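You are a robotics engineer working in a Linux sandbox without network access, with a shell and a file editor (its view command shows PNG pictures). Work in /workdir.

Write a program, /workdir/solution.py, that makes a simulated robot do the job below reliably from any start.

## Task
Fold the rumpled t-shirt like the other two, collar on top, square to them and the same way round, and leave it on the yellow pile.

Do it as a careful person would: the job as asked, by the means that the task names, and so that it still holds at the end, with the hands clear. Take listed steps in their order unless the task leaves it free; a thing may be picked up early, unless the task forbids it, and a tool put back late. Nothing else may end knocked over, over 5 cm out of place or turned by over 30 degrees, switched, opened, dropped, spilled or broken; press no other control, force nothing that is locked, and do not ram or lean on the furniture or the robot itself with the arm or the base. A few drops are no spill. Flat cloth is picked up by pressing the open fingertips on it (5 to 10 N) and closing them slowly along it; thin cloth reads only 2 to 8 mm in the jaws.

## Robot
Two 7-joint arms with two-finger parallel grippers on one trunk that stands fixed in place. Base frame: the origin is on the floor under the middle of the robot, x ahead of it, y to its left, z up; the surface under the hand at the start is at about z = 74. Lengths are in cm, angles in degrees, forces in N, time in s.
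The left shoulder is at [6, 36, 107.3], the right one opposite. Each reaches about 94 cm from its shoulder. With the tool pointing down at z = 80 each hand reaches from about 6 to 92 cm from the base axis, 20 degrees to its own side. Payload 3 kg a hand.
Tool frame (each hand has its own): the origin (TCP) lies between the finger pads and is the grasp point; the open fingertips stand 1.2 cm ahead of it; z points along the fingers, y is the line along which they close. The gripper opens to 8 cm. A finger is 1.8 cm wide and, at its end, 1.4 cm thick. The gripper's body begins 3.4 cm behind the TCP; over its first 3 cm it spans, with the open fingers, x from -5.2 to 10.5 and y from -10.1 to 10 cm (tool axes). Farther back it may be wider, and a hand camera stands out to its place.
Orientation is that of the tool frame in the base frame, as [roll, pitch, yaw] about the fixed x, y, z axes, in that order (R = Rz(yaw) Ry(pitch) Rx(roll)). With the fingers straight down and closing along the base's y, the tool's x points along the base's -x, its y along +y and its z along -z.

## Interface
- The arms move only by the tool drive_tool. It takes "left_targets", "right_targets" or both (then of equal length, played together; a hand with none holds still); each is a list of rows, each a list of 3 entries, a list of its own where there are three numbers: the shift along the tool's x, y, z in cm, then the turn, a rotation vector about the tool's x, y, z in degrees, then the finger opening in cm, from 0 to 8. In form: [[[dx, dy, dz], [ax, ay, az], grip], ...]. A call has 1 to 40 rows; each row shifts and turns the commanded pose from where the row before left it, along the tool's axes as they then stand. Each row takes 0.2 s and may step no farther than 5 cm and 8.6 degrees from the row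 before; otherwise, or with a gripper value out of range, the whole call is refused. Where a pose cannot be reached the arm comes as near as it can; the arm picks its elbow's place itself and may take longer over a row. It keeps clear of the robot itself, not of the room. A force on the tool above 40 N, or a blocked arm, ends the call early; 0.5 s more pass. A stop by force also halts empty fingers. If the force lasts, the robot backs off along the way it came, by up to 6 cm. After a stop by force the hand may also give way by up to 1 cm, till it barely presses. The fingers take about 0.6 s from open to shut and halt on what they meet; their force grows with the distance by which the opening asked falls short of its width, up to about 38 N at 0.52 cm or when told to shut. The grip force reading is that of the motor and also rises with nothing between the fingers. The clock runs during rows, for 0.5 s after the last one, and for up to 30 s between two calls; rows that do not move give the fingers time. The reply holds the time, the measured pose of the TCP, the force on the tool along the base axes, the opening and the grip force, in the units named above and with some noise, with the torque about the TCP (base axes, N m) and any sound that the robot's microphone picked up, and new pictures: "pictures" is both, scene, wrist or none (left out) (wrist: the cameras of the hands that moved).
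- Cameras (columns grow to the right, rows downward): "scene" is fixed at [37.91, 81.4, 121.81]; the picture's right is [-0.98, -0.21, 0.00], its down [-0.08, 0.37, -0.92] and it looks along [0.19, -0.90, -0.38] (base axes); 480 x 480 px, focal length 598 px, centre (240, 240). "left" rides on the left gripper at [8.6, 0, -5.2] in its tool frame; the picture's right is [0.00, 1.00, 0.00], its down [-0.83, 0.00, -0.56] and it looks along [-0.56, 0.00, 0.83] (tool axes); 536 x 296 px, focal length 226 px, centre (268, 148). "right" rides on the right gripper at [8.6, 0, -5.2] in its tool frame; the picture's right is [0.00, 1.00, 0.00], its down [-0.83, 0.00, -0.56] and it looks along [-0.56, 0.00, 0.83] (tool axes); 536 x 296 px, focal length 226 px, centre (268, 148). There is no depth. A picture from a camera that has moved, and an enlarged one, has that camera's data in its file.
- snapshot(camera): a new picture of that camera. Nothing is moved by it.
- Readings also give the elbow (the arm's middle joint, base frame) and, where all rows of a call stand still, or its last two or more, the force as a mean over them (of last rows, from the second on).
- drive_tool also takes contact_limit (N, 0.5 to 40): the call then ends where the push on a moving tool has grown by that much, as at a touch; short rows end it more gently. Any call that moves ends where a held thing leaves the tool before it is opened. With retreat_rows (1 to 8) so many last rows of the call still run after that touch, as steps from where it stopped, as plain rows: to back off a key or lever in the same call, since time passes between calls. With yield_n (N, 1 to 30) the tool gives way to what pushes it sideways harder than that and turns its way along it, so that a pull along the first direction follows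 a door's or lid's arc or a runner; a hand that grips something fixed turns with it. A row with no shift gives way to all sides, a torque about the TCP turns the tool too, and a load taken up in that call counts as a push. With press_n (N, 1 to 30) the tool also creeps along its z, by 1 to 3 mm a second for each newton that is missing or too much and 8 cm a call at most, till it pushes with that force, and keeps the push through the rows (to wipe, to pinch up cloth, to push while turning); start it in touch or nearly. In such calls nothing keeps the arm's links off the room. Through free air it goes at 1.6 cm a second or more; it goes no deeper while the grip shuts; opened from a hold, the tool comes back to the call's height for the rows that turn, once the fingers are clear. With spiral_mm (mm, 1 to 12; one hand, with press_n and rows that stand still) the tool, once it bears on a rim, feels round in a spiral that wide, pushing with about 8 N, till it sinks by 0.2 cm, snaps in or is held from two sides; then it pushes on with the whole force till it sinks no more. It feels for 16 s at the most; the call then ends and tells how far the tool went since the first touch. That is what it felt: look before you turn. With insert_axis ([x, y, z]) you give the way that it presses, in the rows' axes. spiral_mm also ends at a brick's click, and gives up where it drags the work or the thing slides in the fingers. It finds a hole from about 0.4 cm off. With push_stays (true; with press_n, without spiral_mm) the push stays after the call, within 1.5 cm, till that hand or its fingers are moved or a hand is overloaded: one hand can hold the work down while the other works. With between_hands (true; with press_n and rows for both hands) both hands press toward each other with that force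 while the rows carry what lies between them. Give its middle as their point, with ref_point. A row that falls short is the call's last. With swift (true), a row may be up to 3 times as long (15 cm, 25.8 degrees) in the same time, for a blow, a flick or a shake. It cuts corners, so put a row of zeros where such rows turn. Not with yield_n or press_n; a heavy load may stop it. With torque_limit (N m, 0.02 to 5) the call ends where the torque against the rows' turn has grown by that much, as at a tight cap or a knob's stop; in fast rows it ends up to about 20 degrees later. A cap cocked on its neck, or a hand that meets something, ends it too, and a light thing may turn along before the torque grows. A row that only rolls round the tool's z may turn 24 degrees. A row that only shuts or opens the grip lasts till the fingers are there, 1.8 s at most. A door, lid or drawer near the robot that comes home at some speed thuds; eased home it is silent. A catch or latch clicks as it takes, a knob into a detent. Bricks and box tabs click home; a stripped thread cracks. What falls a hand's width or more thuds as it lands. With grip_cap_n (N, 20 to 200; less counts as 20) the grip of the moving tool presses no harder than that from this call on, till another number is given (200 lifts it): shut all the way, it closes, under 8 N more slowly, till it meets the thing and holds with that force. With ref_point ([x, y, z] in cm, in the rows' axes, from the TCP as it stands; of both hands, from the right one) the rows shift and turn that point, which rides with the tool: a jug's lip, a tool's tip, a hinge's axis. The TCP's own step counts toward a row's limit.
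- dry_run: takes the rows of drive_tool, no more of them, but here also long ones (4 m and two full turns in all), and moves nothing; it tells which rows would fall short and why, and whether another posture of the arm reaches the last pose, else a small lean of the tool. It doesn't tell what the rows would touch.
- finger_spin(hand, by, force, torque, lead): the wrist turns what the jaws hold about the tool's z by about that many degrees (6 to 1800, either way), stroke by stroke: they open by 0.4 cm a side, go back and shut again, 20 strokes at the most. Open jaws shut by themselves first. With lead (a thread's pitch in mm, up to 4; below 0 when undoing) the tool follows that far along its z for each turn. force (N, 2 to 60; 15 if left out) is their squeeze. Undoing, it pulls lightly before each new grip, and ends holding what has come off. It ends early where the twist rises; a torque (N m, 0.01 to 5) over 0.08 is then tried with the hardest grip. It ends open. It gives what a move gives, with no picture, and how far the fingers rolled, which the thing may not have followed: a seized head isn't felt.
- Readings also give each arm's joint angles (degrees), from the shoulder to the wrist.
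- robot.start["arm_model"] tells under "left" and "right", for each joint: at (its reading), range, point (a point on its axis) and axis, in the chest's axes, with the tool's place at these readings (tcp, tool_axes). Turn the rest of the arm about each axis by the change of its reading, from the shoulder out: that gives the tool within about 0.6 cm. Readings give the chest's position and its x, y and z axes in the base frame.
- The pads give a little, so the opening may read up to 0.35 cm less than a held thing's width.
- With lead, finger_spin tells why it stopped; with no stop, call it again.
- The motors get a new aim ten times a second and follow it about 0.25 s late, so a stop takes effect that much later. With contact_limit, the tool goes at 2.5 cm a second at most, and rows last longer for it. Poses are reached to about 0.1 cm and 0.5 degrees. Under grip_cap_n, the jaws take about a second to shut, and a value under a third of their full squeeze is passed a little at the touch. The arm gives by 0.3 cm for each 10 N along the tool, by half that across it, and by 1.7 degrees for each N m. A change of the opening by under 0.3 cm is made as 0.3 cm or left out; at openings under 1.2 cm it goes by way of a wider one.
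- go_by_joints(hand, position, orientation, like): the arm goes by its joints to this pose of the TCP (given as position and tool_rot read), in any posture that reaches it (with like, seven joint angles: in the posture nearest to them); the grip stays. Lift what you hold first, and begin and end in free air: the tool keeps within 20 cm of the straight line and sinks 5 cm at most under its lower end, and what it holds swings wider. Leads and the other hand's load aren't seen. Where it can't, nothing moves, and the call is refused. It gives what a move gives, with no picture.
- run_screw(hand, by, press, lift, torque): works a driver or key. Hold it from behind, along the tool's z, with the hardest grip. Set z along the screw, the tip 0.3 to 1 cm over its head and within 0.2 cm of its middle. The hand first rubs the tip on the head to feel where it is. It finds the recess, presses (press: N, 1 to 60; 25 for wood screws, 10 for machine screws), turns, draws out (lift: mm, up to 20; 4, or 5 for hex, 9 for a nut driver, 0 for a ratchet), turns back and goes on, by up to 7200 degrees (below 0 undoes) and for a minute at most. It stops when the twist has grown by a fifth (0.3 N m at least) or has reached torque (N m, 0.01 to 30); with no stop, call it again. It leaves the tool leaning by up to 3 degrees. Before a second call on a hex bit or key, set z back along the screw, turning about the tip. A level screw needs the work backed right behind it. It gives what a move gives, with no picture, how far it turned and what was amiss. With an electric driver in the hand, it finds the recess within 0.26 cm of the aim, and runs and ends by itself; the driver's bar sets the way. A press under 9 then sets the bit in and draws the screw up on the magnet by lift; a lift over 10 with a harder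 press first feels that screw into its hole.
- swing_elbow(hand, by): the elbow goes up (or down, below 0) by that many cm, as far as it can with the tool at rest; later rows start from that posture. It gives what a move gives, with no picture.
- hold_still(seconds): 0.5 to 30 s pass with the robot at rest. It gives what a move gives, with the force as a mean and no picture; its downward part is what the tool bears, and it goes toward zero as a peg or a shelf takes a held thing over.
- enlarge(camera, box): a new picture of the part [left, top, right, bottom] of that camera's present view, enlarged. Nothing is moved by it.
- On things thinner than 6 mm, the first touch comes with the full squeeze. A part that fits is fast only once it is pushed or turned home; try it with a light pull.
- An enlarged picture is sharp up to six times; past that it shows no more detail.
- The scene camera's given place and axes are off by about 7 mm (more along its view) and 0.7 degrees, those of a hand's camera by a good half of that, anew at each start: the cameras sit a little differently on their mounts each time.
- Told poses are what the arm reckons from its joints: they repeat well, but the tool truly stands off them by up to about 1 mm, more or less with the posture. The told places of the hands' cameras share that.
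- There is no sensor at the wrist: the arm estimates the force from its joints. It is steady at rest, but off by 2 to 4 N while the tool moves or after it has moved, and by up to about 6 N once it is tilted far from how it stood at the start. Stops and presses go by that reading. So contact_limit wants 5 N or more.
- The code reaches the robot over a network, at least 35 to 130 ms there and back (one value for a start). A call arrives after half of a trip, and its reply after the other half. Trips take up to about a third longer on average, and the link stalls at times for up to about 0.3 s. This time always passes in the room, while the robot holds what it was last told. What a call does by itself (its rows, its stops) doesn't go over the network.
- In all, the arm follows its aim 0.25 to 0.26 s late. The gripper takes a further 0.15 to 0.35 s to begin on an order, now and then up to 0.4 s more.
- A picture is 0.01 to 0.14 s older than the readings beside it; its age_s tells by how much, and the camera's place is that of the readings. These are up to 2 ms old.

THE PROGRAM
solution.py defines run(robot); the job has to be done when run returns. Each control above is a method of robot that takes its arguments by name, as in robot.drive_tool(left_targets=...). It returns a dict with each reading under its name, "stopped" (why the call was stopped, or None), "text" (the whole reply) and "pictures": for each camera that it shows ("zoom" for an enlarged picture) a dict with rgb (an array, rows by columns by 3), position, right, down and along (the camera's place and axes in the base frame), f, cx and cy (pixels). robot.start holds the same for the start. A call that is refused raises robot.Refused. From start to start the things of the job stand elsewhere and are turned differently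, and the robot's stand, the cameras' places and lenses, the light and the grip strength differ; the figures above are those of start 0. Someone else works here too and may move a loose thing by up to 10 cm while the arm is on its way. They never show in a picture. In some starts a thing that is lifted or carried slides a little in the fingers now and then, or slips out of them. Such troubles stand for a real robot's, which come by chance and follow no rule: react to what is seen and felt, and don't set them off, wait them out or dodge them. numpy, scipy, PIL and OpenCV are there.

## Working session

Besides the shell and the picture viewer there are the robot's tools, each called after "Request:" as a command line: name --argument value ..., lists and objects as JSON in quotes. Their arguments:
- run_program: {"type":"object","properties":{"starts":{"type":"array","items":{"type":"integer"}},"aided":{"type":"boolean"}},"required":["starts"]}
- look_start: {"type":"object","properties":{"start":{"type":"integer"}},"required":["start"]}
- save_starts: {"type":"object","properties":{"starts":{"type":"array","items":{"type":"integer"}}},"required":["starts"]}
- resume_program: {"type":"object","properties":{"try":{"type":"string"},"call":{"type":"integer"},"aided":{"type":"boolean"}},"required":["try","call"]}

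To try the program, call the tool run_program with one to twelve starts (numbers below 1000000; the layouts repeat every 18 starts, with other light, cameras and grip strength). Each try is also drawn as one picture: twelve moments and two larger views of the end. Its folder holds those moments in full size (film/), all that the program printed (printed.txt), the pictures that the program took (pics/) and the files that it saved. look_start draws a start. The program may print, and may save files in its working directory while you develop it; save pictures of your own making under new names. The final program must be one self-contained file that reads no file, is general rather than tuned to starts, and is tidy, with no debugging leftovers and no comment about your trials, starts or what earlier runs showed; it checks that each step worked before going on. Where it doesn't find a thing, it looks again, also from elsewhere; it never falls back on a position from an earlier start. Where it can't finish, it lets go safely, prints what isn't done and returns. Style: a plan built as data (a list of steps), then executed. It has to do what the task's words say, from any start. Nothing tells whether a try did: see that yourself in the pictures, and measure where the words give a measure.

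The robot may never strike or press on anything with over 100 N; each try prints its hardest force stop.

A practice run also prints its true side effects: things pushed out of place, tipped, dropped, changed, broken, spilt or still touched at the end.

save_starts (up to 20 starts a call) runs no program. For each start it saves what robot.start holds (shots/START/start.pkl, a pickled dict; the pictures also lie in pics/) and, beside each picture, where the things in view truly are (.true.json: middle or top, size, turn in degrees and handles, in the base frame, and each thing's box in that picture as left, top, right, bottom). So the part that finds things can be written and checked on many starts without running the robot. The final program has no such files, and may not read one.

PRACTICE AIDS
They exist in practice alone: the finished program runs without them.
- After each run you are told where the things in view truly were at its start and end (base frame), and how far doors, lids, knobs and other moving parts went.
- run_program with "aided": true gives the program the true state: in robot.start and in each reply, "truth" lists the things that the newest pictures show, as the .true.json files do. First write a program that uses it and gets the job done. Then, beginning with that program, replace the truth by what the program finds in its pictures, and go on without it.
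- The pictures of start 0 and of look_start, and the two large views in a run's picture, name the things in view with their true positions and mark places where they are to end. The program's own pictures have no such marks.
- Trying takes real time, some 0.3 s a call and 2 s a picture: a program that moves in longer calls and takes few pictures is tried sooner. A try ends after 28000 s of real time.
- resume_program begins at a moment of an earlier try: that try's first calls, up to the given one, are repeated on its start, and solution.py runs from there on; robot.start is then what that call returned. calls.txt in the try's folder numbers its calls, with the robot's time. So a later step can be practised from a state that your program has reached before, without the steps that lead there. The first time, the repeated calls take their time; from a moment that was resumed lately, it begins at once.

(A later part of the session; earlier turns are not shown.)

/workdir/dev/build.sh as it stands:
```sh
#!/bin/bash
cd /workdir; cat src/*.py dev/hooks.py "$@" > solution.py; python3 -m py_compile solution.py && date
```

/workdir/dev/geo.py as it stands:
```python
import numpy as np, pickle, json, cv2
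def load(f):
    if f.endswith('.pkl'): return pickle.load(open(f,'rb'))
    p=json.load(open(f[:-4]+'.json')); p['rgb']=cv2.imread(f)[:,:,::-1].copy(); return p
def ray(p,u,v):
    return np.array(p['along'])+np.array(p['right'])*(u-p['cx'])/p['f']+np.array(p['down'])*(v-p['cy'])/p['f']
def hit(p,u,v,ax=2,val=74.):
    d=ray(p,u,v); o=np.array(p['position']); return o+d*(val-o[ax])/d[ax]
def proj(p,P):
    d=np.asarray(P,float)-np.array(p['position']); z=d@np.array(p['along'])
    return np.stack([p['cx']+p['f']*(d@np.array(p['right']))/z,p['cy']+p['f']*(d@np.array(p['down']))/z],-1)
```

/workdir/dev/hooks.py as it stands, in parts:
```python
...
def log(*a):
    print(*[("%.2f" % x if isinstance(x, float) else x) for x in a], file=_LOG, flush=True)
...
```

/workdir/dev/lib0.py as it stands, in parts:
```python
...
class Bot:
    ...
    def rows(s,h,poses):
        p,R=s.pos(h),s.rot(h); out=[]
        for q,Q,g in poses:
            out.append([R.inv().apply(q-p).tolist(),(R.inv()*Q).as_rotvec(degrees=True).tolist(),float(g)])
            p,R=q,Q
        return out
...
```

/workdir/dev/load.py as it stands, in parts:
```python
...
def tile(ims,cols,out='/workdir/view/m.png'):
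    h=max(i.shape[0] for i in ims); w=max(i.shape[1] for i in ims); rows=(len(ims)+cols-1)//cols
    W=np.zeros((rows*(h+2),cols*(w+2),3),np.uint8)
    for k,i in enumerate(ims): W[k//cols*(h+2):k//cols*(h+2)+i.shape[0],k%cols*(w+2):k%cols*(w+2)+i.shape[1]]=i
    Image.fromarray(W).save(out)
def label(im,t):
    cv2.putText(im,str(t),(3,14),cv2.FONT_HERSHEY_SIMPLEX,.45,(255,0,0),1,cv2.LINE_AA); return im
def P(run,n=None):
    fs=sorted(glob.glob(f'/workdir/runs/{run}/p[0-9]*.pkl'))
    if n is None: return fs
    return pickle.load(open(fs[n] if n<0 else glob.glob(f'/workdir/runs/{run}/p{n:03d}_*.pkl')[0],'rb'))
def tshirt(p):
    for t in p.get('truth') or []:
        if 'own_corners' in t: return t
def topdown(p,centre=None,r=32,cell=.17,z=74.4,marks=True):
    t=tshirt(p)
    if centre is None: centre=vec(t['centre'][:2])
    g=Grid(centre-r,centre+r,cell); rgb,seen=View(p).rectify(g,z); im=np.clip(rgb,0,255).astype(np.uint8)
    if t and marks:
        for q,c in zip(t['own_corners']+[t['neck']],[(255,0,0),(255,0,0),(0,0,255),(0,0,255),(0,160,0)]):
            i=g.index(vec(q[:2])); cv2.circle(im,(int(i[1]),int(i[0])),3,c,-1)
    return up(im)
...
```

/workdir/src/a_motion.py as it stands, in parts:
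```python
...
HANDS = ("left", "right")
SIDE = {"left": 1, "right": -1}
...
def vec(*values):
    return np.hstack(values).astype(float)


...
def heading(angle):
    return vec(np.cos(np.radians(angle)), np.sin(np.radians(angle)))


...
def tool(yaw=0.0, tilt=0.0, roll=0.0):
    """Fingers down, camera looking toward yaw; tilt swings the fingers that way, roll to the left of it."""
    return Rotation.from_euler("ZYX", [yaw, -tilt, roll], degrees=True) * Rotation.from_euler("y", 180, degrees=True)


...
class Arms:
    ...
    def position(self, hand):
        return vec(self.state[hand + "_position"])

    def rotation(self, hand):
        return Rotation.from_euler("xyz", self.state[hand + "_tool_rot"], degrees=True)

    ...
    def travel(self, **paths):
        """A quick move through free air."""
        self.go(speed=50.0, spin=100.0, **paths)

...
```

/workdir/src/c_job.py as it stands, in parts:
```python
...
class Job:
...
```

```bash
cd /workdir && cat src/b_vision.py src/b_wshape.py
```

```text
# ---------------------------------------------------------------- pictures

class Grid:
    """A map of a horizontal rectangle; its rows run along x, its columns along y."""

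    def __init__(self, low, high, cell=0.2):
        self.low, self.cell = vec(low), cell
        axes = [np.arange(a, b, cell) for a, b in zip(low, high)]
        self.xy = np.stack(np.meshgrid(*axes, indexing="ij"), -1)
        self.shape = self.xy.shape[:2]

    def index(self, points):
        return (np.asarray(points) - self.low) / self.cell

    def fill(self, polygon):
        mask = np.zeros(self.shape, np.uint8)
        cv2.fillPoly(mask, [np.round(self.index(polygon)[:, ::-1] * 16).astype(np.int32)], 1, shift=4)
        return mask > 0

    def sample(self, image, points):
        return ndimage.map_coordinates(image, np.moveaxis(self.index(points), -1, 0), order=1, mode="nearest")

    def depth(self, mask):
        """Signed distance from the outline of a mask, positive inside."""
        inside = ndimage.distance_transform_edt(mask)
        outside = ndimage.distance_transform_edt(~mask)
        return np.where(mask, inside - 0.5, 0.5 - outside) * self.cell

    def blobs(self, mask, least=15.0):
        """Connected parts of a mask, the largest first."""
        labels, count = ndimage.label(mask)
        areas = np.bincount(labels.ravel())[1:] * self.cell ** 2
        return [labels == i + 1 for i in np.argsort(-areas) if areas[i] >= least]

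    def outline(self, mask):
        contours, _ = cv2.findContours(mask.astype(np.uint8), cv2.RETR_EXTERNAL, cv2.CHAIN_APPROX_NONE)
        return max(contours, key=len)[:, 0, ::-1] * self.cell + self.low


class View:
    """A picture of a hand's camera."""

    def __init__(self, picture):
        self.rgb = np.asarray(picture["rgb"], np.float32)
        self.origin = vec(picture["position"])
        self.axes = np.array([picture["right"], picture["down"], picture["along"]], float)
        self.focal = picture["f"]
        self.centre = vec(picture["cx"], picture["cy"]) - 0.5

    def project(self, points):
        local = (points - self.origin) @ self.axes.T
        return local[..., :2] / np.maximum(local[..., 2:], 1e-3) * self.focal + self.centre

    def rays(self, pixels):
        slopes = (pixels - self.centre) / self.focal
        return np.concatenate([slopes, np.ones_like(slopes[..., :1])], -1) @ self.axes

    def rectify(self, grid, height):
        """The picture laid on a grid at that height, and which cells the open fingers leave in view."""
        pixels = self.project(np.dstack([grid.xy, np.full(grid.shape, height)])).astype(np.float32)
        rgb = cv2.remap(self.rgb, pixels[..., 0], pixels[..., 1], cv2.INTER_LINEAR, borderMode=cv2.BORDER_REPLICATE)
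        right, down = np.moveaxis((pixels - self.centre) / self.focal, -1, 0)
        seen = np.all((pixels >= 1) & (pixels <= vec(self.rgb.shape[1::-1]) - 2), -1)
        return rgb, seen & ~((down > 0.27) & (np.abs(right) > 0.33) & (np.abs(right) < 0.1 + 1.8 * down))


def yellowness(rgb):
    """How much blue is lacking; shade hardly changes it."""
    smooth = cv2.GaussianBlur(rgb, (0, 0), 0.7) + 4
    return np.log(smooth[..., 1] / smooth[..., 2])


def cloth_mask(rgb, valid):
    """Yellow cloth with the paint spots on it, told from the bare table by its colour."""
    score = yellowness(rgb)
    if valid.sum() < 100:
        return np.zeros_like(valid)
    bare = np.percentile(score[valid], 12)
    strong = valid & (score > bare + 0.4)
    if strong.sum() < 30:
        return np.zeros_like(valid)
    plain = valid & (score < bare + 0.2)
    mask = valid & (score > np.median(score[plain]) * 0.58 + np.median(score[strong]) * 0.42)
    return ndimage.binary_opening(ndimage.binary_fill_holes(mask), iterations=1)


def table_edges(views):
    """The table's near, right and left edge, as the strongest straight steps in brightness."""
    grid = Grid((16, -125), (80, 95), 0.4)
    steps = []
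    for view in views:
        rgb, seen = view.rectify(grid, TABLE)
        light = cv2.GaussianBlur(np.log(rgb.mean(2) + 8), (0, 0), 1.0)
        cloth = yellowness(rgb) > np.median(yellowness(rgb)[seen]) + 0.35
        seen = ndimage.binary_erosion(seen, iterations=4) & (grid.depth(cloth) < -3.5)
        steps.append([np.where(seen, np.clip(g, -0.03, 0.03), np.nan) for g in np.gradient(light)])

    def profile(axis, span):
        stack = np.concatenate([np.compress(span, s[axis], 1 - axis) for s in steps], 1 - axis)
        count = np.isfinite(stack).sum(1 - axis)
        return np.nansum(stack, 1 - axis) / np.maximum(count, 30), count

    xs, ys = grid.xy[:, 0, 0], grid.xy[0, :, 1]
    near = xs[np.argmax(profile(0, np.abs(ys + 15) < 60)[0] * (xs > 21))]
    rise, count = profile(1, (xs > near + 2) & (xs < near + 26))
    inside = ys[np.argmax(ndimage.uniform_filter1d(np.nansum([s[0][np.abs(xs - near) < 0.7].sum(0) for s in steps], 0), 200))]
    edges = []
    for side in (-1, 1):
        fall = -side * rise * (side * (ys - inside) > 15)
        found = np.flatnonzero(fall > 0.016)
        if len(found):
            first = ys[found][np.argmin(np.abs(ys[found] - inside))]
            edges.append(ys[np.argmax(fall * (np.abs(ys - first) < 1.5))])
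        else:
            edges.append(side * np.max(side * ys[count > 15]))
    return near, edges[0], edges[1]


def rectangle(points):
    """Middle, sides (short, long) and direction of the long side of the least rectangle round the points."""
    middle, (a, b), angle = cv2.minAreaRect(np.float32(points))
    return vec(middle), vec(min(a, b), max(a, b)), heading(angle if a > b else angle + 90)


def corners(middle, sides, direction):
    half = np.array([across(direction) * sides[0], direction * sides[1]]) / 2
    return middle + np.array([[1, 1], [-1, 1], [-1, -1], [1, -1]]) @ half


def tip_of(grid, mask, direction):
    """The outermost point of a mask in a direction, and the way from there into the cloth."""
    points = grid.xy[mask]
    reach = points @ direction
    tip = points[np.argmax(reach)]
    tip = points[(reach > reach.max() - 0.3) & (np.linalg.norm(points - tip, axis=1) < 1.5)].mean(0)
    return tip, unit(points[np.linalg.norm(points - tip, axis=1) < 4.5].mean(0) - tip)


# ---------------------------------------------------------------- the shape of a t-shirt

# Half of the flat outline: (distance from the hem, distance from the middle line).
HEM, ARMPIT, CUFF_LOW, CUFF_HIGH, SHOULDER, NECK, NAPE = HALF = np.array(
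    [[0, 16.1], [28.2, 15.0], [23.6, 20.0], [31.2, 25.4], [38.8, 14.6], [42.3, 5.3], [41.2, 0]])
MIRROR = vec(1, -1)
PATTERN = np.vstack([HALF, HALF[-2::-1] * MIRROR])
PATTERN_GRID = Grid((-20, -45), (65, 45), 0.25)
PATTERN_DEPTH = PATTERN_GRID.depth(PATTERN_GRID.fill(PATTERN))


def densely(polygon, step=1.0):
    """Points along a closed polygon."""
    ends = np.roll(polygon, -1, 0)
    return np.vstack([np.linspace(a, b, int(np.ceil(norm(b - a) / step)), endpoint=False) for a, b in zip(polygon, ends)])


class Frame:
    """Plane coordinates: along a direction, and to the left of it."""

    def __init__(self, origin, angle):
        self.origin, self.angle = vec(origin), angle
        self.axes = np.array([heading(angle), heading(angle + 90)])

    def world(self, points):
        return self.origin + np.asarray(points, float) @ self.axes

    def local(self, points):
        return (np.asarray(points, float) - self.origin) @ self.axes.T


class FoldedOnce:
    """The pattern folded along one line, fitted to an outline that has a straight side."""

    def __init__(self, grid, mask):
        outline, depth = grid.outline(mask)[::4], grid.depth(mask)
        hull = cv2.approxPolyDP(cv2.convexHull(np.float32(outline)), 1.0, True)[:, 0]
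        a, b = max(zip(hull, np.roll(hull, -1, 0)), key=lambda edge: norm(edge[1] - edge[0]))
        edge = Frame(a, bearing(b - a))
        if edge.local(outline)[:, 1].mean() < 0:
            edge = Frame(b, bearing(a - b))
        rim = densely(PATTERN)

        def misfit(values):
            self.edge, self.crease = Frame(values[:2], values[2]), Frame(heading(values[3] + 90) * values[4], values[3])
            inside = np.minimum(self.layers(outline).max(0), self.edge.local(outline)[:, 1])
            return np.r_[inside, np.minimum(grid.sample(depth, self.world(rim)), 0)]

        fits = [optimize.least_squares(misfit, guess, loss="soft_l1", f_scale=0.5, diff_step=None, max_nfev=25,
                                       x_scale=[1, 1, 2, 2, 1]) for guess in self.guesses(grid, mask, edge)]
        self.error = float(np.abs(misfit(min(fits, key=lambda fit: fit.cost).x)[:len(outline)]).mean())

    @staticmethod
    def guesses(grid, mask, edge):
        """The creases whose folded shapes overlap best with the mask."""
        cells = Grid((-60, 0), (60, 50), 1.5)
        inner = PATTERN_GRID.xy[::4, ::4][PATTERN_DEPTH[::4, ::4] > 0]
        middle = edge.local(grid.xy[mask])[:, 0].mean()
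        seen = grid.sample(np.pad(mask[1:-1, 1:-1], 1).astype(float), edge.world(cells.xy + vec(middle, 0) + 0.75)) > 0.5
        found = []
        for angle in range(0, 360, 4):
            turned = Frame((0, 0), angle).local(inner)
            for offset in np.arange(*np.percentile(turned[:, 1], [4, 52]), 1.5):
                along, out = turned[:, 0], np.abs(turned[:, 1] - offset)
                shape = np.zeros(cells.shape, bool)
                shape[tuple(cells.index(np.c_[along, out]).astype(int).T)] = True
                shift = int(round(np.nonzero(shape)[0].mean() - np.nonzero(seen)[0].mean()))
                shape = np.roll(shape, -shift, 0)
                origin = edge.world((middle - shift * cells.cell, 0))
                found.append(((shape & seen).sum() / (shape | seen).sum(), vec(origin, edge.angle, angle, offset)))
        chosen = []
        for _, guess in sorted(found, key=lambda f: -f[0]):
            if len(chosen) < 4 and all(abs(wrap(guess[3] - other[3])) > 15 for other in chosen):
                chosen.append(guess)
        return chosen

    def world(self, points):
        local = self.crease.local(points)
        return self.edge.world(np.stack([local[..., 0], np.abs(local[..., 1])], -1))

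    def layers(self, points):
        """How deep points of the table lie within each of the two flaps."""
        local = self.edge.local(points)
        return np.array([PATTERN_GRID.sample(PATTERN_DEPTH, self.crease.world(local * flip)) for flip in (1, MIRROR)])
```

```bash
cd /workdir && cat src/c_job.py dev/hooks.py dev/e2.py dev/e3.py dev/load.py
```

```text
# ---------------------------------------------------------------- the job

class Job:
    def __init__(self, robot):
        self.arms = Arms(robot)

    # ---- looking

    def table_view(self, view, height=TABLE + 0.4, cell=0.2, around=None, radius=16):
        """A picture as a map of the table: grid, colours, cloth, and what is in view."""
        low, high = vec(self.near - 3, self.right + 1), vec(self.near + 68, self.left + 3)
        if around is not None:
            low, high = np.maximum(low, around - radius), np.minimum(high, around + radius)
        grid = Grid(low, high, cell)
        rgb, seen = view.rectify(grid, height)
        top = (grid.xy[..., 0] > self.near + 0.5) & (grid.xy[..., 1] < self.left - 0.5)
        return grid, rgb, cloth_mask(rgb, seen & top), seen

    def shirt_in(self, view, **where):
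        """Like table_view, with the cloth cut down to the shirt that is being folded."""
        grid, rgb, cloth, seen = self.table_view(view, **where)
        pile = corners(self.pile[0], self.pile[1] + 2.5, self.pile[2])
        shade = [view.origin[:2] + (pile - view.origin[:2]) * (view.origin[2] - TABLE) / (view.origin[2] - z)
                 for z in (TABLE, TABLE + 4.4)]
        hidden = grid.fill(cv2.convexHull(np.float32(np.vstack(shade)))[:, 0])
        blobs = grid.blobs(cloth & ~hidden)
        if not blobs:
            raise Setback("the shirt is not in view")
        return grid, rgb, blobs[0], seen & ~hidden

    def survey(self):
        arms = self.arms
        arms.travel(**{h: (vec(42, 25 * SIDE[h], TABLE + 50), tool(0, -18), OPEN) for h in HANDS})
        views = [arms.look(h) for h in HANDS]
        self.near, self.right, self.left = table_edges(views)
        maps = [self.table_view(v, TABLE + 3, 0.3) for v in views]
        grid = maps[0][0]
        nearer = grid.xy[..., 1] > 0
        use_left = maps[0][3] & (nearer | ~maps[1][3])
        blobs = grid.blobs(np.where(use_left, maps[0][2], maps[1][2]), 80)
        if len(blobs) < 2:
            raise Setback("the pile and the shirt were not both seen")
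        boxes = [rectangle(grid.xy[b]) for b in blobs[:2]]
        fills = [b.sum() * grid.cell ** 2 / np.prod(box[1]) for b, box in zip(blobs, boxes)]
        self.pile = boxes[int(np.argmax(fills))]
        self.heap = grid.xy[blobs[int(np.argmin(fills))]].mean(0)
        edge = corners(*self.pile)[:, 1]
        self.free = (edge.max(), self.left) if self.heap[1] > self.pile[0][1] else (self.right, edge.min())
        log("survey", self.near, self.right, self.left, self.pile, fills, self.heap, self.free)

    def spot(self, margin):
        """The y nearest to the robot's middle that has this much free table on both sides."""
        low, high = self.free[0] + margin, self.free[1] - margin
        return float(np.clip(0, low, high)) if low < high else (low + high) / 2

    def aside(self, hand):
        """A way point out of the other hand's way."""
        return vec(42, self.spot(20) + 38 * SIDE[hand], TABLE + 32), tool(), OPEN

    # ---- holding

    def grip_pose(self, hand, point, yaw, height):
        """The pose that has the ends of the fingers at that height over a point."""
        rotation = reaching(hand, vec(point, TABLE + max(height, 6) + FINGERTIP), tool(yaw))
        return vec(point, TABLE + height) - rotation.apply([0, 0, FINGERTIP]), rotation

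    def pinch(self, grips, opening=4.0, height=1.5):
        """Presses the open fingers on the cloth at {hand: (point, yaw)} and shuts them slowly."""
        arms = self.arms
        arms.travel(**{h: [(*self.grip_pose(h, *g, height + 5), opening), self.grip_pose(h, *g, height)]
                       for h, g in grips.items()})
        for hand in grips:
            below = arms.position(hand) - vec(0, 0, height + 1.0)
            if not arms.move(speed=2.5, options={"contact_limit": 5}, **{hand: (below,)}):
                raise Setback("the fingers met nothing")
        note(self, "touch")
        count = PAR["close"]
        paths = {}
        for hand in grips:
            press = arms.position(hand) - vec(0, 0, PAR["press"])
            sway = arms.rotation(hand).apply([0.06, 0, 0])
            widths = np.r_[opening, np.linspace(opening, 1.2, count + 1)[1:], 0, 0, 0]
            paths[hand] = [(press + sway * (-1) ** i, None, w) for i, w in enumerate(widths)]
        arms.go(**paths)
        note(self, "shut")
        arms.go(**{h: (arms.position(h) + vec(0, 0, 3),) for h in grips})
        self.check_hold(*grips)

    def check_hold(self, *hands):
        note(self, "hold")
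        for hand in hands:
            if not self.arms.holds(hand):
                raise Setback(f"the {hand} hand does not hold the shirt")

    def let_go(self, *hands, opening=4.0):
        arms = self.arms
        arms.go(**{h: (None, None, opening) for h in hands})
        arms.travel(**{h: (arms.position(h) + vec(0, 0, 9),) for h in hands})

    # ---- spreading the shirt

    def pick_heap(self):
        arms = self.arms
        hand = "left" if self.heap[1] > -12 else "right"
        above = vec(min(self.heap[0] - 8, self.near + 32), self.heap[1], TABLE + 26)
        arms.travel(**{hand: (above, tool(), OPEN), OTHER[hand]: self.aside(OTHER[hand])})
        grid, _, shirt, _ = self.shirt_in(arms.look(hand), height=TABLE + 2.5)
        inner = grid.xy[grid.depth(shirt) > min(3.5, grid.depth(shirt).max() - 0.3)]
        point = inner[np.argmin(np.linalg.norm(inner - shoulder(hand)[:2], axis=1))]
        self.pinch({hand: (point, bearing(point - shoulder(hand)[:2]))}, height=4.0)
        self.holder = hand

    def take_lowest_point(self):
        """Hangs the shirt from one hand, lays its lowest part out and pinches the end of that with the other."""
        arms, holder = self.arms, self.holder
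        picker, side = OTHER[holder], SIDE[holder]
        spot = vec(max(self.near + 13, 46), self.spot(17))
        here = arms.position(holder)
        top = vec(min(spot[0], 50), spot[1] + 6 * side, TABLE + 53)
        facing = tool(-90 * side)
        watch = (vec(spot[0] - 4, spot[1] - 38 * side, TABLE + 24), tool(80 * side, 28), OPEN)
        rise = vec(here[:2] * 0.6 + top[:2] * 0.4, TABLE + 24)
        arms.go(speed=40.0, spin=90.0, **{
            holder: [(rise,), (top, reaching(holder, top, facing))],
            picker: [(watch[0], None, OPEN), watch]})
        arms.call("hold_still", seconds=0.5)
        self.check_hold(holder)
        self.length = self.hanging_length(arms.look(picker), arms.position(holder))
        log("length", self.length)
        touch = vec(spot, TABLE + self.length + 0.5)
        end = touch + vec(0, 29 * side, -min(24, self.length - 5))
        over = (vec(spot[0], spot[1] - 8 * side, TABLE + 20), tool(90 * side), OPEN)
        arms.go(spin=60.0, **{holder: [(touch, reaching(holder, touch, facing)), (end, facing)], picker: [(None,), over]})
        self.check_hold(holder)
        grid, _, shirt, _ = self.shirt_in(arms.look(picker), around=spot + vec(0, 6 * side), radius=22)
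        tip, inward = tip_of(grid, shirt, vec(0, -side))
        log("tip", tip, inward)
        yaw = 90 * side + np.clip(wrap(bearing(inward) - 90 * side), -35, 35)
        self.pinch({picker: (tip + PAR["inset"] * inward, yaw)}, opening=PAR["open"])

    def hanging_length(self, view, grip):
        """How far the cloth hangs below a grip, seen from the side."""
        sideways = vec(across(unit(grip[:2] - view.origin[:2])), 0)
        drops, shifts = np.meshgrid(np.arange(5, grip[2] - TABLE + 3, 0.25), np.arange(-14, 14, 0.25), indexing="ij")
        pixels = np.float32(view.project(grip + shifts[..., None] * sideways - drops[..., None] * vec(0, 0, 1)))
        rgb = cv2.remap(view.rgb, pixels[..., 0], pixels[..., 1], cv2.INTER_LINEAR)
        seen = rgb.sum(2) > 0
        labels, count = ndimage.label(cloth_mask(rgb, seen))
        if not count:
            raise Setback("the shirt does not hang from the hand")
        largest = labels == 1 + np.argmax(np.bincount(labels.ravel())[1:])
        return float(drops[largest].max())

    def change_hands(self):
        arms, old = self.arms, self.holder
        arms.go(**{old: (None, None, OPEN)})
        arms.travel(**{old: (arms.position(old) + vec(0, 8 * SIDE[old], 10),)})
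        self.holder = OTHER[old]

    def lay_out(self, span, drop, way=1):
        """Holds the shirt taut between the hands and draws it on to the table, away from the robot or toward it."""
        arms = self.arms
        middle = self.spot(span / 2 + 2)
        first, last = (self.near + 2, self.near + drop + 6)[::way]

        def both(x, height, gap=span):
            places = {h: vec(x, middle + SIDE[h] * gap / 2, TABLE + height) for h in HANDS}
            return {h: (p, reaching(h, p, tool(-90 * SIDE[h]))) for h, p in places.items()}

        def path(*stations):
            return {h: [s[h] for s in stations] for h in HANDS}

        x = np.mean([arms.position(h)[0] for h in HANDS])
        arms.go(spin=60.0, **path(both(x, drop - 4, span - 8), both(max(first, 40), drop + 5)))
        self.check_hold(*HANDS)
        extra_look(self)
        arms.go(**path(both(max(first, 36), drop - 2), both(last - 6 * way, 5), both(last, 2.5)))
        self.check_hold(*HANDS)
        extra_look(self)
        self.held = {h: arms.position(h)[:2] for h in HANDS}
        self.let_go(*HANDS)

    def overview(self, middle):
        """Looks at the shirt from above with the hand on whose side it lies."""
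        arms = self.arms
        hand = "left" if middle[1] > -5 else "right"
        place = vec(min(middle[0] - 8, self.near + 18), middle[1], TABLE + 47)
        rotation = reaching(hand, place, tool(0, -16))
        lifted = {h: (vec(min(arms.position(h)[0], self.near + 28), arms.position(h)[1], TABLE + 24), None, OPEN) for h in HANDS}
        arms.travel(**{hand: [lifted[hand], (place, rotation, OPEN)], OTHER[hand]: [lifted[OTHER[hand]], self.aside(OTHER[hand])]})
        return self.shirt_in(arms.look(hand))


import time, pickle, traceback
np.set_printoptions(precision=1, suppress=True)
PAR = {}
_LOG = open("log.txt", "w"); _T0 = time.time(); _N = [0]
def log(*a):
    print(*[("%.2f" % x if isinstance(x, float) else x) for x in a], file=_LOG, flush=True)
def note(job, tag):
    L = job.arms.state
    log("  ", tag, "#%d" % _N[0], "t", L["clock"], *[f"{h[0]} {L[h+'_position']} Fz{L[h+'_force'][2]} w{L[h+'_grip_width']} g{L[h+'_finger_force']}" for h in HANDS])
_call = Arms.call
def _logged(self, control, **k):
    r = _call(self, control, **k); _N[0] += 1
    ex = [l for l in r["text"].split("\n") if ("reach" in l or "stopped" in l or "left the" in l or "sound" in l) and "as much as was asked" not in l]
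    if ex: log("   !!", "#%d" % _N[0], ex)
    tr = None
    for t in r.get("truth") or []:
        if "own_corners" in t and r["pictures"]:
            tr = t; log("   TRUE #%d" % _N[0], t["own_corners"], "neck", t["neck"], "open", t["lies_open"], "top", t["top_z"])
    for c, p in r["pictures"].items():
        pickle.dump({**p, "truth": r.get("truth"), "state": {k: v for k, v in self.state.items() if k.startswith(("left", "right", "clock"))}}, open("p%03d_%s.pkl" % (_N[0], c), "wb"))
    return r
Arms.call = _logged
def extra_look(job):
    for c in ("left", "right", "scene"): job.arms.call("snapshot", camera=c)
def save(job, name="job"):
    pickle.dump({k: v for k, v in job.__dict__.items() if k != "arms"}, open(name + ".pkl", "wb"))
def true_shirt(job):
    for t in job.arms.state.get("truth") or []:
        if "own_corners" in t: return np.array(t["own_corners"])
def run(robot):
    rng = np.random.default_rng(int(robot.start['pictures']['scene']['rgb'].sum()))
    PAR.update(close=int(rng.choice([2,5])), press=float(rng.choice([0.05,0.2])), inset=float(rng.choice([1.8,2.8])), open=4.0)
    log(PAR)
    job = Job(robot)
    try:
        job.survey(); save(job)
        job.pick_heap()
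        job.take_lowest_point()
        job.change_hands()
        job.take_lowest_point()
        job.lay_out(job.length - 4, 30)
        job.overview(vec(job.near + 22, np.mean([p[1] for p in job.held.values()]))); save(job)
        note(job, 'end')
    except Exception as e:
        log(traceback.format_exc()); print(repr(e)); extra_look(job)
    print(int(time.time() - _T0))
def resume(robot, run):
    job = Job(robot); job.__dict__.update(pickle.load(open(f'/workdir/runs/{run}/job.pkl','rb')))
    return job
def run(robot):
    PAR.update(close=4, press=0.2, inset=2.5, open=4.0)
    Z=[0,0,0]
    if robot.start['clock'] < 20:
        job = Job(robot); a=job.arms; note(job,'begin')
        a.call('drive_tool',left_targets=[[Z,Z,0]]); note(job,'pure row')
        a.call('hold_still',seconds=1); note(job,'still')
        a.call('drive_tool',left_targets=[[Z,Z,0]],grip_cap_n=200); note(job,'cap200')
        a.call('drive_tool',left_targets=[[Z,Z,0]],grip_cap_n=30); note(job,'cap30')
        a.call('drive_tool',left_targets=[[Z,Z,0.1],[Z,Z,0]],grip_cap_n=200); note(job,'0.1,0')
        a.call('drive_tool',left_targets=[[Z,Z,0.35],[Z,Z,0]],grip_cap_n=200); note(job,'0.35,0')
        print(open('log.txt').read())
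        return
    job = Job(robot); a=job.arms
    job.near,job.right,job.left=30,-86,44.6; job.pile=(vec(51.6,-29),vec(18.2,21.9),unit(vec(-.86,.5))); job.free=(-15,44.6)
    a.travel(left=(vec(60,33,100),tool(-90)),right=(vec(42,-5,95),tool(45)))
    job.pinch({'left':(vec(65,30.5),-130),'right':(vec(42.5,0.5),45)})
    job.lay_out(35,38)
    job.overview(vec(52,10)); note(job,'end')
    print(open('log.txt').read()[-1500:])
import sys,glob,json,re,os,pickle
sys.path.insert(0,'/workdir/dev')
import geo
from PIL import Image
for _f in sorted(glob.glob('/workdir/src/*.py')): exec(compile(open(_f).read(),_f,'exec'))
np.set_printoptions(precision=1,suppress=True,linewidth=200)
def pics(run): return sorted(f for f in glob.glob(f'/workdir/runs/{run}/pics/*.png') if '/000_' not in f)
def V(f): return View(geo.load(f))
def up(im): return np.ascontiguousarray(np.clip(im,0,255).astype(np.uint8)[::-1,::-1])
def tile(ims,cols,out='/workdir/view/m.png'):
    h=max(i.shape[0] for i in ims); w=max(i.shape[1] for i in ims); rows=(len(ims)+cols-1)//cols
    W=np.zeros((rows*(h+2),cols*(w+2),3),np.uint8)
    for k,i in enumerate(ims): W[k//cols*(h+2):k//cols*(h+2)+i.shape[0],k%cols*(w+2):k%cols*(w+2)+i.shape[1]]=i
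    Image.fromarray(W).save(out)
def label(im,t):
    cv2.putText(im,str(t),(3,14),cv2.FONT_HERSHEY_SIMPLEX,.45,(255,0,0),1,cv2.LINE_AA); return im
def P(run,n=None):
    fs=sorted(glob.glob(f'/workdir/runs/{run}/p[0-9]*.pkl'))
    if n is None: return fs
    return pickle.load(open(fs[n] if n<0 else glob.glob(f'/workdir/runs/{run}/p{n:03d}_*.pkl')[0],'rb'))
def tshirt(p):
    for t in p.get('truth') or []:
        if 'own_corners' in t: return t
def topdown(p,centre=None,r=32,cell=.17,z=74.4,marks=True):
    t=tshirt(p)
    if centre is None: centre=vec(t['centre'][:2])
    g=Grid(centre-r,centre+r,cell); rgb,seen=View(p).rectify(g,z); im=np.clip(rgb,0,255).astype(np.uint8)
    if t and marks:
        for q,c in zip(t['own_corners']+[t['neck']],[(255,0,0),(255,0,0),(0,0,255),(0,0,255),(0,160,0)]):
            i=g.index(vec(q[:2])); cv2.circle(im,(int(i[1]),int(i[0])),3,c,-1)
    return up(im)
def mkjob(run):
    j=Job.__new__(Job); j.__dict__.update(pickle.load(open(f'/workdir/runs/{run}/job.pkl','rb'))); return j
def canvas(p,c,r=32,cell=.17,z=74.4):
    G=Grid(c-r,c+r,cell); return G,np.clip(View(p).rectify(G,z)[0],0,255).astype(np.uint8)
def dots(im,G,pts,col=(0,0,255),r=0):
    for q in G.index(np.array(pts).reshape(-1,2)): cv2.circle(im,(int(round(q[1])),int(round(q[0]))),r,col,-1)
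```

```bash
cd /workdir && ls runs && cat > /tmp/a.py <<'E'
exec(open('/workdir/dev/load.py').read())
ims=[]
for r in sorted(glob.glob('runs/007_start*'))+['runs/009_start0']:
    r=r[5:]
    try:
        p=P(r,-1); t=tshirt(p)
        ims.append(label(topdown(p,cell=.2),r))
    except Exception as e: print(r,e)
tile(ims,4)
p=P('007_start0',-1); print(p['truth'])
E
python3 /tmp/a.py
```

```text
002_start0
003_start0
004_start0
004_start18
004_start36
004_start54
005_start7
006_start1
006_start10
006_start11
006_start12
006_start2
006_start3
006_start4
006_start5
006_start6
006_start7
006_start8
006_start9
007_start0
007_start1
007_start10
007_start11
007_start14
007_start15
007_start16
007_start3
007_start4
007_start5
007_start7
007_start8
008_start15
009_start0
[{'name': 'yellow pile', 'top': [52.2, -29.4, 78.0], 'size': [25.0, 29.0], 'yaw': -122.0}, {'name': 'yellow t-shirt', 'centre': [57.8, 9.0, 74.7], 'corners': [[51.7, 28.0, 74.2], [41.1, -1.6, 74.4], [67.5, -15.5, 76.9], [67.1, 32.7, 74.9]], 'top_z': 76.9, 'own_corners': [[47.0, 3.8, 76.3], [65.8, -13.9, 75.8], [42.6, 0.0, 74.1], [62.5, 32.5, 74.4]], 'lies_open': 0.6, 'neck': [48.5, 23.4, 74.2]}, {'name': 'yellow pile', 'centre': [51.5, -29.6, 77.1], 'size': [18.9, 22.9, 2.1], 'yaw': -121.0, 'tilt': 0, 'foot_top_z': [76.1, 78.2]}, {'name': 'folded yellow t-shirt', 'centre': [52.4, -29.3, 75.0], 'size': [18.9, 22.9, 2.1], 'yaw': -123.0, 'tilt': 0, 'foot_top_z': [73.8, 76.2]}]
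```

View /workdir/view/m.png

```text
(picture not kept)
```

```bash
cd /workdir
cat > dev/e4.py <<'E'
def run(robot):
    job = Job(robot); a = job.arms
    out = []
    home = {h: (vec(45, 25*SIDE[h], 102), tool(-45*SIDE[h]), 4.0) for h in HANDS}
    a.travel(**home)
    first = True
    for gap in (32, 14):
      for cx, cy in ((50,0),(50,20),(65,0),(65,20),(50,-15)):
        for ang in (-90,-60,-30,0,30,60,90):   # direction right->left hand = 90+ang
            for tilt in (0, 18):
                d = heading(90+ang); rows = {}
                for h in HANDS:
                    p = vec(vec(cx,cy)+SIDE[h]*d*gap/2, 86)
                    R = tool(ang-90*SIDE[h], tilt)
                    R0, p0 = a.rotation(h), a.position(h)
                    mid = vec(vec(cx,cy)+SIDE[h]*d*(gap/2+6), 92)
                    rows[h+'_targets'] = [[R0.inv().apply(mid-p0).tolist(), (R0.inv()*R).as_rotvec(degrees=True).tolist(), 4.0],
                                          [R.inv().apply(p-mid).tolist(), [0,0,0], 4.0]]
                r = robot.dry_run(**rows)
                if first: print(r.keys()); first = False
                log(gap, cx, cy, ang, tilt, '|', r['text'].replace('\n',' / '))
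E
dev/build.sh dev/e4.py; python3 - <<'E'
import pickle,glob,json
for s in range(18):
    d=json.load(open(glob.glob(f'/workdir/shots/{s}/pics/*scene.true.json')[0]))
    t=d if isinstance(d,list) else d.get('things',d)
    print(s,[(x['name'],x.get('centre',x.get('top')),x.get('yaw')) for x in t if 'centre' in x][:3])
E
grep -h survey runs/00[67]_*/log.txt | cut -c1-200
```

```text
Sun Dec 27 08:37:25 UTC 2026
0 [('yellow t-shirt', [70.3, 33.3, 76.2], None), ('yellow pile', [51.5, -29.6, 77.1], -121.0), ('folded yellow t-shirt', [52.4, -29.3, 75.0], -123.0)]
1 [('yellow t-shirt', [68.4, 38.2, 76.2], None), ('yellow pile', [55.0, -22.1, 77.1], -61.0), ('folded yellow t-shirt', [55.7, -21.6, 75.0], -64.0)]
2 [('yellow t-shirt', [70.8, 23.4, 76.2], None), ('yellow pile', [64.0, -38.4, 77.1], -57.0), ('folded yellow t-shirt', [64.5, -37.8, 75.0], -60.0)]
3 [('yellow t-shirt', [67.7, -5.4, 76.2], None)]
4 [('yellow t-shirt', [74.3, 27.3, 76.2], None), ('yellow pile', [60.7, -36.2, 77.1], -62.0), ('folded yellow t-shirt', [61.3, -35.7, 75.0], -64.0)]
5 [('yellow t-shirt', [64.2, 20.4, 76.2], None), ('yellow pile', [51.3, -34.0, 77.1], -85.0), ('folded yellow t-shirt', [52.5, -33.2, 75.0], -87.0)]
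6 [('yellow t-shirt', [73.0, 36.0, 76.2], None), ('yellow pile', [57.4, -18.3, 77.1], -106.0), ('folded yellow t-shirt', [58.4, -18.2, 75.0], -109.0)]
7 [('yellow t-shirt', [74.5, 48.4, 76.2], None), ('yellow pile', [61.3, -20.0, 77.1], -66.0), ('folded yellow t-shirt', [62.1, -19.3, 75.0], -69.0)]
8 [('yellow t-shirt', [78.3, 34.7, 76.2], None), ('yellow pile', [63.2, -21.7, 77.1], -80.0), ('folded yellow t-shirt', [64.3, -20.5, 75.0], -83.0)]
9 [('yellow t-shirt', [76.0, 33.2, 76.2], None), ('yellow pile', [65.7, -31.3, 77.1], -85.0), ('folded yellow t-shirt', [66.9, -30.6, 75.0], -88.0)]
10 [('yellow t-shirt', [67.7, 16.2, 76.2], None), ('yellow pile', [57.6, -43.6, 77.1], -86.0), ('folded yellow t-shirt', [58.9, -43.0, 75.0], -89.0)]
11 [('yellow t-shirt', [81.7, 33.6, 76.2], None), ('yellow pile', [66.8, -29.0, 77.1], -68.0), ('folded yellow t-shirt', [67.6, -28.1, 75.0], -71.0)]
12 [('yellow t-shirt', [71.5, 33.3, 76.2], None), ('yellow pile', [51.1, -31.8, 77.1], -83.0), ('folded yellow t-shirt', [52.3, -30.8, 75.0], -86.0)]
13 [('yellow t-shirt', [73.8, 32.0, 76.2], None), ('yellow pile', [55.4, -35.6, 77.1], -86.0), ('folded yellow t-shirt', [56.7, -34.9, 75.0], -88.0)]
14 [('yellow t-shirt', [64.1, 38.1, 76.2], None), ('yellow pile', [48.0, -18.6, 77.1], -69.0), ('folded yellow t-shirt', [48.8, -17.8, 75.0], -72.0)]
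15 [('yellow t-shirt', [81.4, 20.5, 76.2], None), ('yellow pile', [65.5, -33.6, 77.1], -98.0), ('folded yellow t-shirt', [66.5, -34.0, 75.0], -100.0)]
16 [('yellow t-shirt', [64.3, 25.8, 76.2], None), ('yellow pile', [48.5, -40.6, 77.1], -67.0), ('folded yellow t-shirt', [49.2, -39.8, 75.0], -70.0)]
17 [('yellow t-shirt', [76.8, 22.6, 76.2], None), ('yellow pile', [67.1, -31.2, 77.1], -86.0), ('folded yellow t-shirt', [68.4, -30.6, 75.0], -89.0)]
survey 30.00 -86.20 44.60 (array([ 51.6, -29. ]), array([18.2, 21.9]), array([-0.9,  0.5])) [np.float64(0.9346224177348661), np.float64(0.7528826381312537)] [69.2 33. ] (np.float64(-15.55066740300316)
survey 30.00 -76.60 54.20 (array([ 54.7, -22.2]), array([18.3, 21.8]), array([0.9, 0.5])) [np.float64(0.9368943954074634), np.float64(0.7621330656897933)] [68.  38.1] (np.float64(-8.787690144642234), 
survey 29.60 -93.00 35.00 (array([ 56.4, -42.8]), array([18.8, 21.9]), array([1. , 0.1])) [np.float64(0.934737506370161), np.float64(0.7593713816118146)] [66.8 16.3] (np.float64(-32.69441255396893), n
survey 44.80 -81.40 49.40 (array([ 66.3, -28.6]), array([18.6, 22.1]), array([0.9, 0.4])) [np.float64(0.938864666285869), np.float64(0.7465099900268456)] [80.6 33. ] (np.float64(-15.91034292095274), n
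survey 24.80 -77.00 54.60 (array([ 47.7, -18.6]), array([18.2, 21.8]), array([0.9, 0.4])) [np.float64(0.9393371627154298), np.float64(0.7536128880091278)] [63.8 38.1] (np.float64(-6.120690873224673), 
survey 45.60 -91.40 39.40 (array([ 65. , -33.2]), array([18.3, 22.3]), array([-1. ,  0.1])) [np.float64(0.9351674478866491), np.float64(0.760075937736149)] [81.1 20.9] (np.float64(-22.558005604659463)
survey 30.00 -91.40 39.80 (array([ 48.1, -40.8]), array([18.9, 22.2]), array([0.9, 0.4])) [np.float64(0.9378110798950849), np.float64(0.7540999697313346)] [63.1 25.9] (np.float64(-27.7406631140769), n
survey 35.60 -95.00 9.80 (array([ 56.5, -65.6]), array([20.1, 21.7]), array([0.9, 0.4])) [np.float64(0.9384773905824733), np.float64(0.6336554250756189)] [66.7 -6. ] (np.float64(-51.700005896969046), 
survey 39.20 -87.80 45.00 (array([ 59.8, -36.3]), array([19.2, 22.2]), array([0.9, 0.5])) [np.float64(0.9390269766288152), np.float64(0.749193740183024)] [72.5 27.4] (np.float64(-22.622834490680738), 
survey 26.40 -90.60 39.40 (array([ 51.9, -33.5]), array([18.4, 21.9]), array([1. , 0.1])) [np.float64(0.9356738689162306), np.float64(0.7551201003856773)] [64.5 20.1] (np.float64(-23.22871322887294), 
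survey 35.20 -71.40 59.00 (array([ 60.9, -20.1]), array([18.1, 21.6]), array([0.9, 0.4])) [np.float64(0.9379379972395372), np.float64(0.6691184201219659)] [73.7 44.9] (np.float64(-7.446390973891287), 
survey 40.40 -81.00 48.60 (array([ 62.9, -21.3]), array([18. , 21.7]), array([1. , 0.2])) [np.float64(0.9401422151412929), np.float64(0.7430928724649284)] [77.  34.1] (np.float64(-10.659467496185908),
```

Request:
run_program --starts '[0]' --aided true

```text
start 0: the program ran to its end; ended at 22 s after 141 calls; force stops 0; side effects: none; picture: runs/010_start0/film.png
truly, at the start (base frame, cm): yellow pile top [52.2, -29.4, 78.0], turned -122.0 degrees; yellow t-shirt middle [70.3, 33.3, 76.2], its own corners (two of the hem, then the upper outer ends) [[75.0, 36.3, 74.3], [69.9, 32.7, 74.2], [66.2, 39.0, 74.1], [76.2, 22.5, 74.2]], the middle of its top edge [66.2, 29.2, 74.2], 22% lying open; yellow pile middle [51.5, -29.6, 77.1], turned -121.0 degrees; folded yellow t-shirt middle [52.4, -29.3, 75.0], turned -123.0 degrees
truly, at the end (base frame, cm): yellow pile top [52.2, -29.4, 78.0], turned -122.0 degrees; yellow t-shirt middle [70.3, 33.3, 76.2], its own corners (two of the hem, then the upper outer ends) [[75.0, 36.3, 74.3], [69.9, 32.7, 74.2], [66.2, 39.0, 74.1], [76.2, 22.5, 74.2]], the middle of its top edge [66.2, 29.2, 74.2], 22% lying open; yellow pile middle [51.5, -29.6, 77.1], turned -121.0 degrees; folded yellow t-shirt middle [52.4, -29.3, 75.0], turned -123.0 degrees
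dict_keys(['stopped', 'text', 'every row is in reach', 'truth', 'pictures'])
```

```bash
cd /workdir && head -3 runs/010_start0/log.txt | cut -c1-700; python3 - <<'E'
import collections,re
T=collections.OrderedDict(); msgs=collections.Counter()
for l in open('/workdir/runs/010_start0/log.txt'):
    a,b=l.split('|',1); g,cx,cy,ang,t=a.split()
    k='ok' if 'every row is in reach: True' in b or 'reach: yes' in b else ('R2' if 'row 1' not in b else 'R1')
    T.setdefault((g,cx,cy,t),[]).append(k); msgs[re.sub(r'[-\d.]+','#',b)[:260]]+=1
for k,v in sorted(T.items()): print(k,v)
for m,c in msgs.most_common(6): print(c,m)
E
```

```text
32 50 0 -90 0 | every row is in reach
32 50 0 -90 18 | left hand would fall short: row 1 (row 1: the arm is stretched; short by 0.7 cm and 2.0 degrees; another posture of the arm reaches the last pose)
32 50 0 -60 0 | every row is in reach
('14', '50', '-15', '0') ['R2', 'R2', 'R2', 'R2', 'R2', 'R2', 'R2']
('14', '50', '-15', '18') ['R1', 'R2', 'R2', 'R2', 'R2', 'R2', 'R2']
('14', '50', '0', '0') ['R2', 'R2', 'R2', 'R2', 'R2', 'R2', 'R2']
('14', '50', '0', '18') ['R2', 'R2', 'R2', 'R2', 'R2', 'R2', 'R2']
('14', '50', '20', '0') ['R2', 'R2', 'R2', 'R2', 'R2', 'R2', 'R2']
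('14', '50', '20', '18') ['R2', 'R2', 'R2', 'R2', 'R2', 'R2', 'R1']
('14', '65', '0', '0') ['R2', 'R2', 'R2', 'R2', 'R2', 'R2', 'R2']
('14', '65', '0', '18') ['R1', 'R2', 'R2', 'R2', 'R2', 'R2', 'R1']
('14', '65', '20', '0') ['R2', 'R2', 'R2', 'R2', 'R2', 'R1', 'R1']
('14', '65', '20', '18') ['R1', 'R2', 'R2', 'R2', 'R2', 'R1', 'R1']
('32', '50', '-15', '0') ['R1', 'R2', 'R2', 'R2', 'R2', 'R2', 'R2']
('32', '50', '-15', '18') ['R1', 'R1', 'R2', 'R2', 'R2', 'R2', 'R2']
('32', '50', '0', '0') ['R2', 'R2', 'R2', 'R2', 'R2', 'R2', 'R2']
('32', '50', '0', '18') ['R1', 'R2', 'R2', 'R2', 'R2', 'R2', 'R1']
('32', '50', '20', '0') ['R2', 'R2', 'R2', 'R2', 'R2', 'R2', 'R1']
('32', '50', '20', '18') ['R2', 'R2', 'R2', 'R2', 'R2', 'R1', 'R1']
('32', '65', '0', '0') ['R1', 'R1', 'R2', 'R2', 'R2', 'R1', 'R1']
('32', '65', '0', '18') ['R1', 'R1', 'R2', 'R2', 'R2', 'R1', 'R1']
('32', '65', '20', '0') ['R1', 'R2', 'R2', 'R2', 'R2', 'R1', 'R1']
('32', '65', '20', '18') ['R1', 'R1', 'R2', 'R2', 'R2', 'R1', 'R1']
96  every row is in reach

7  right hand would fall short: row #, # (row #: the arm is stretched; short by # cm and # degrees; no clear posture reaches the last pose from here)

6  left hand would fall short: row # (row #: the arm would meet the other arm; short by # cm and # degrees; another posture of the arm reaches the last pose) / right hand would fall short: row # (row #: the arm would meet the other arm; short by # cm and # degre
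5  right hand would fall short: row #, # (row #: the arm is stretched; short by # cm and # degrees; no clear posture reaches the last pose from here; it does with the tool turned by [#, #, #] degrees about the base axes)

4  left hand would fall short: row #, # (row #: the arm is stretched; short by # cm and # degrees; no clear posture reaches the last pose from here; it does with the tool turned by [#, #, #] degrees about the base axes)

4  left hand would fall short: row # (row #: the arm would meet the other arm; short by # cm and # degrees; another posture of the arm reaches the last pose)
```

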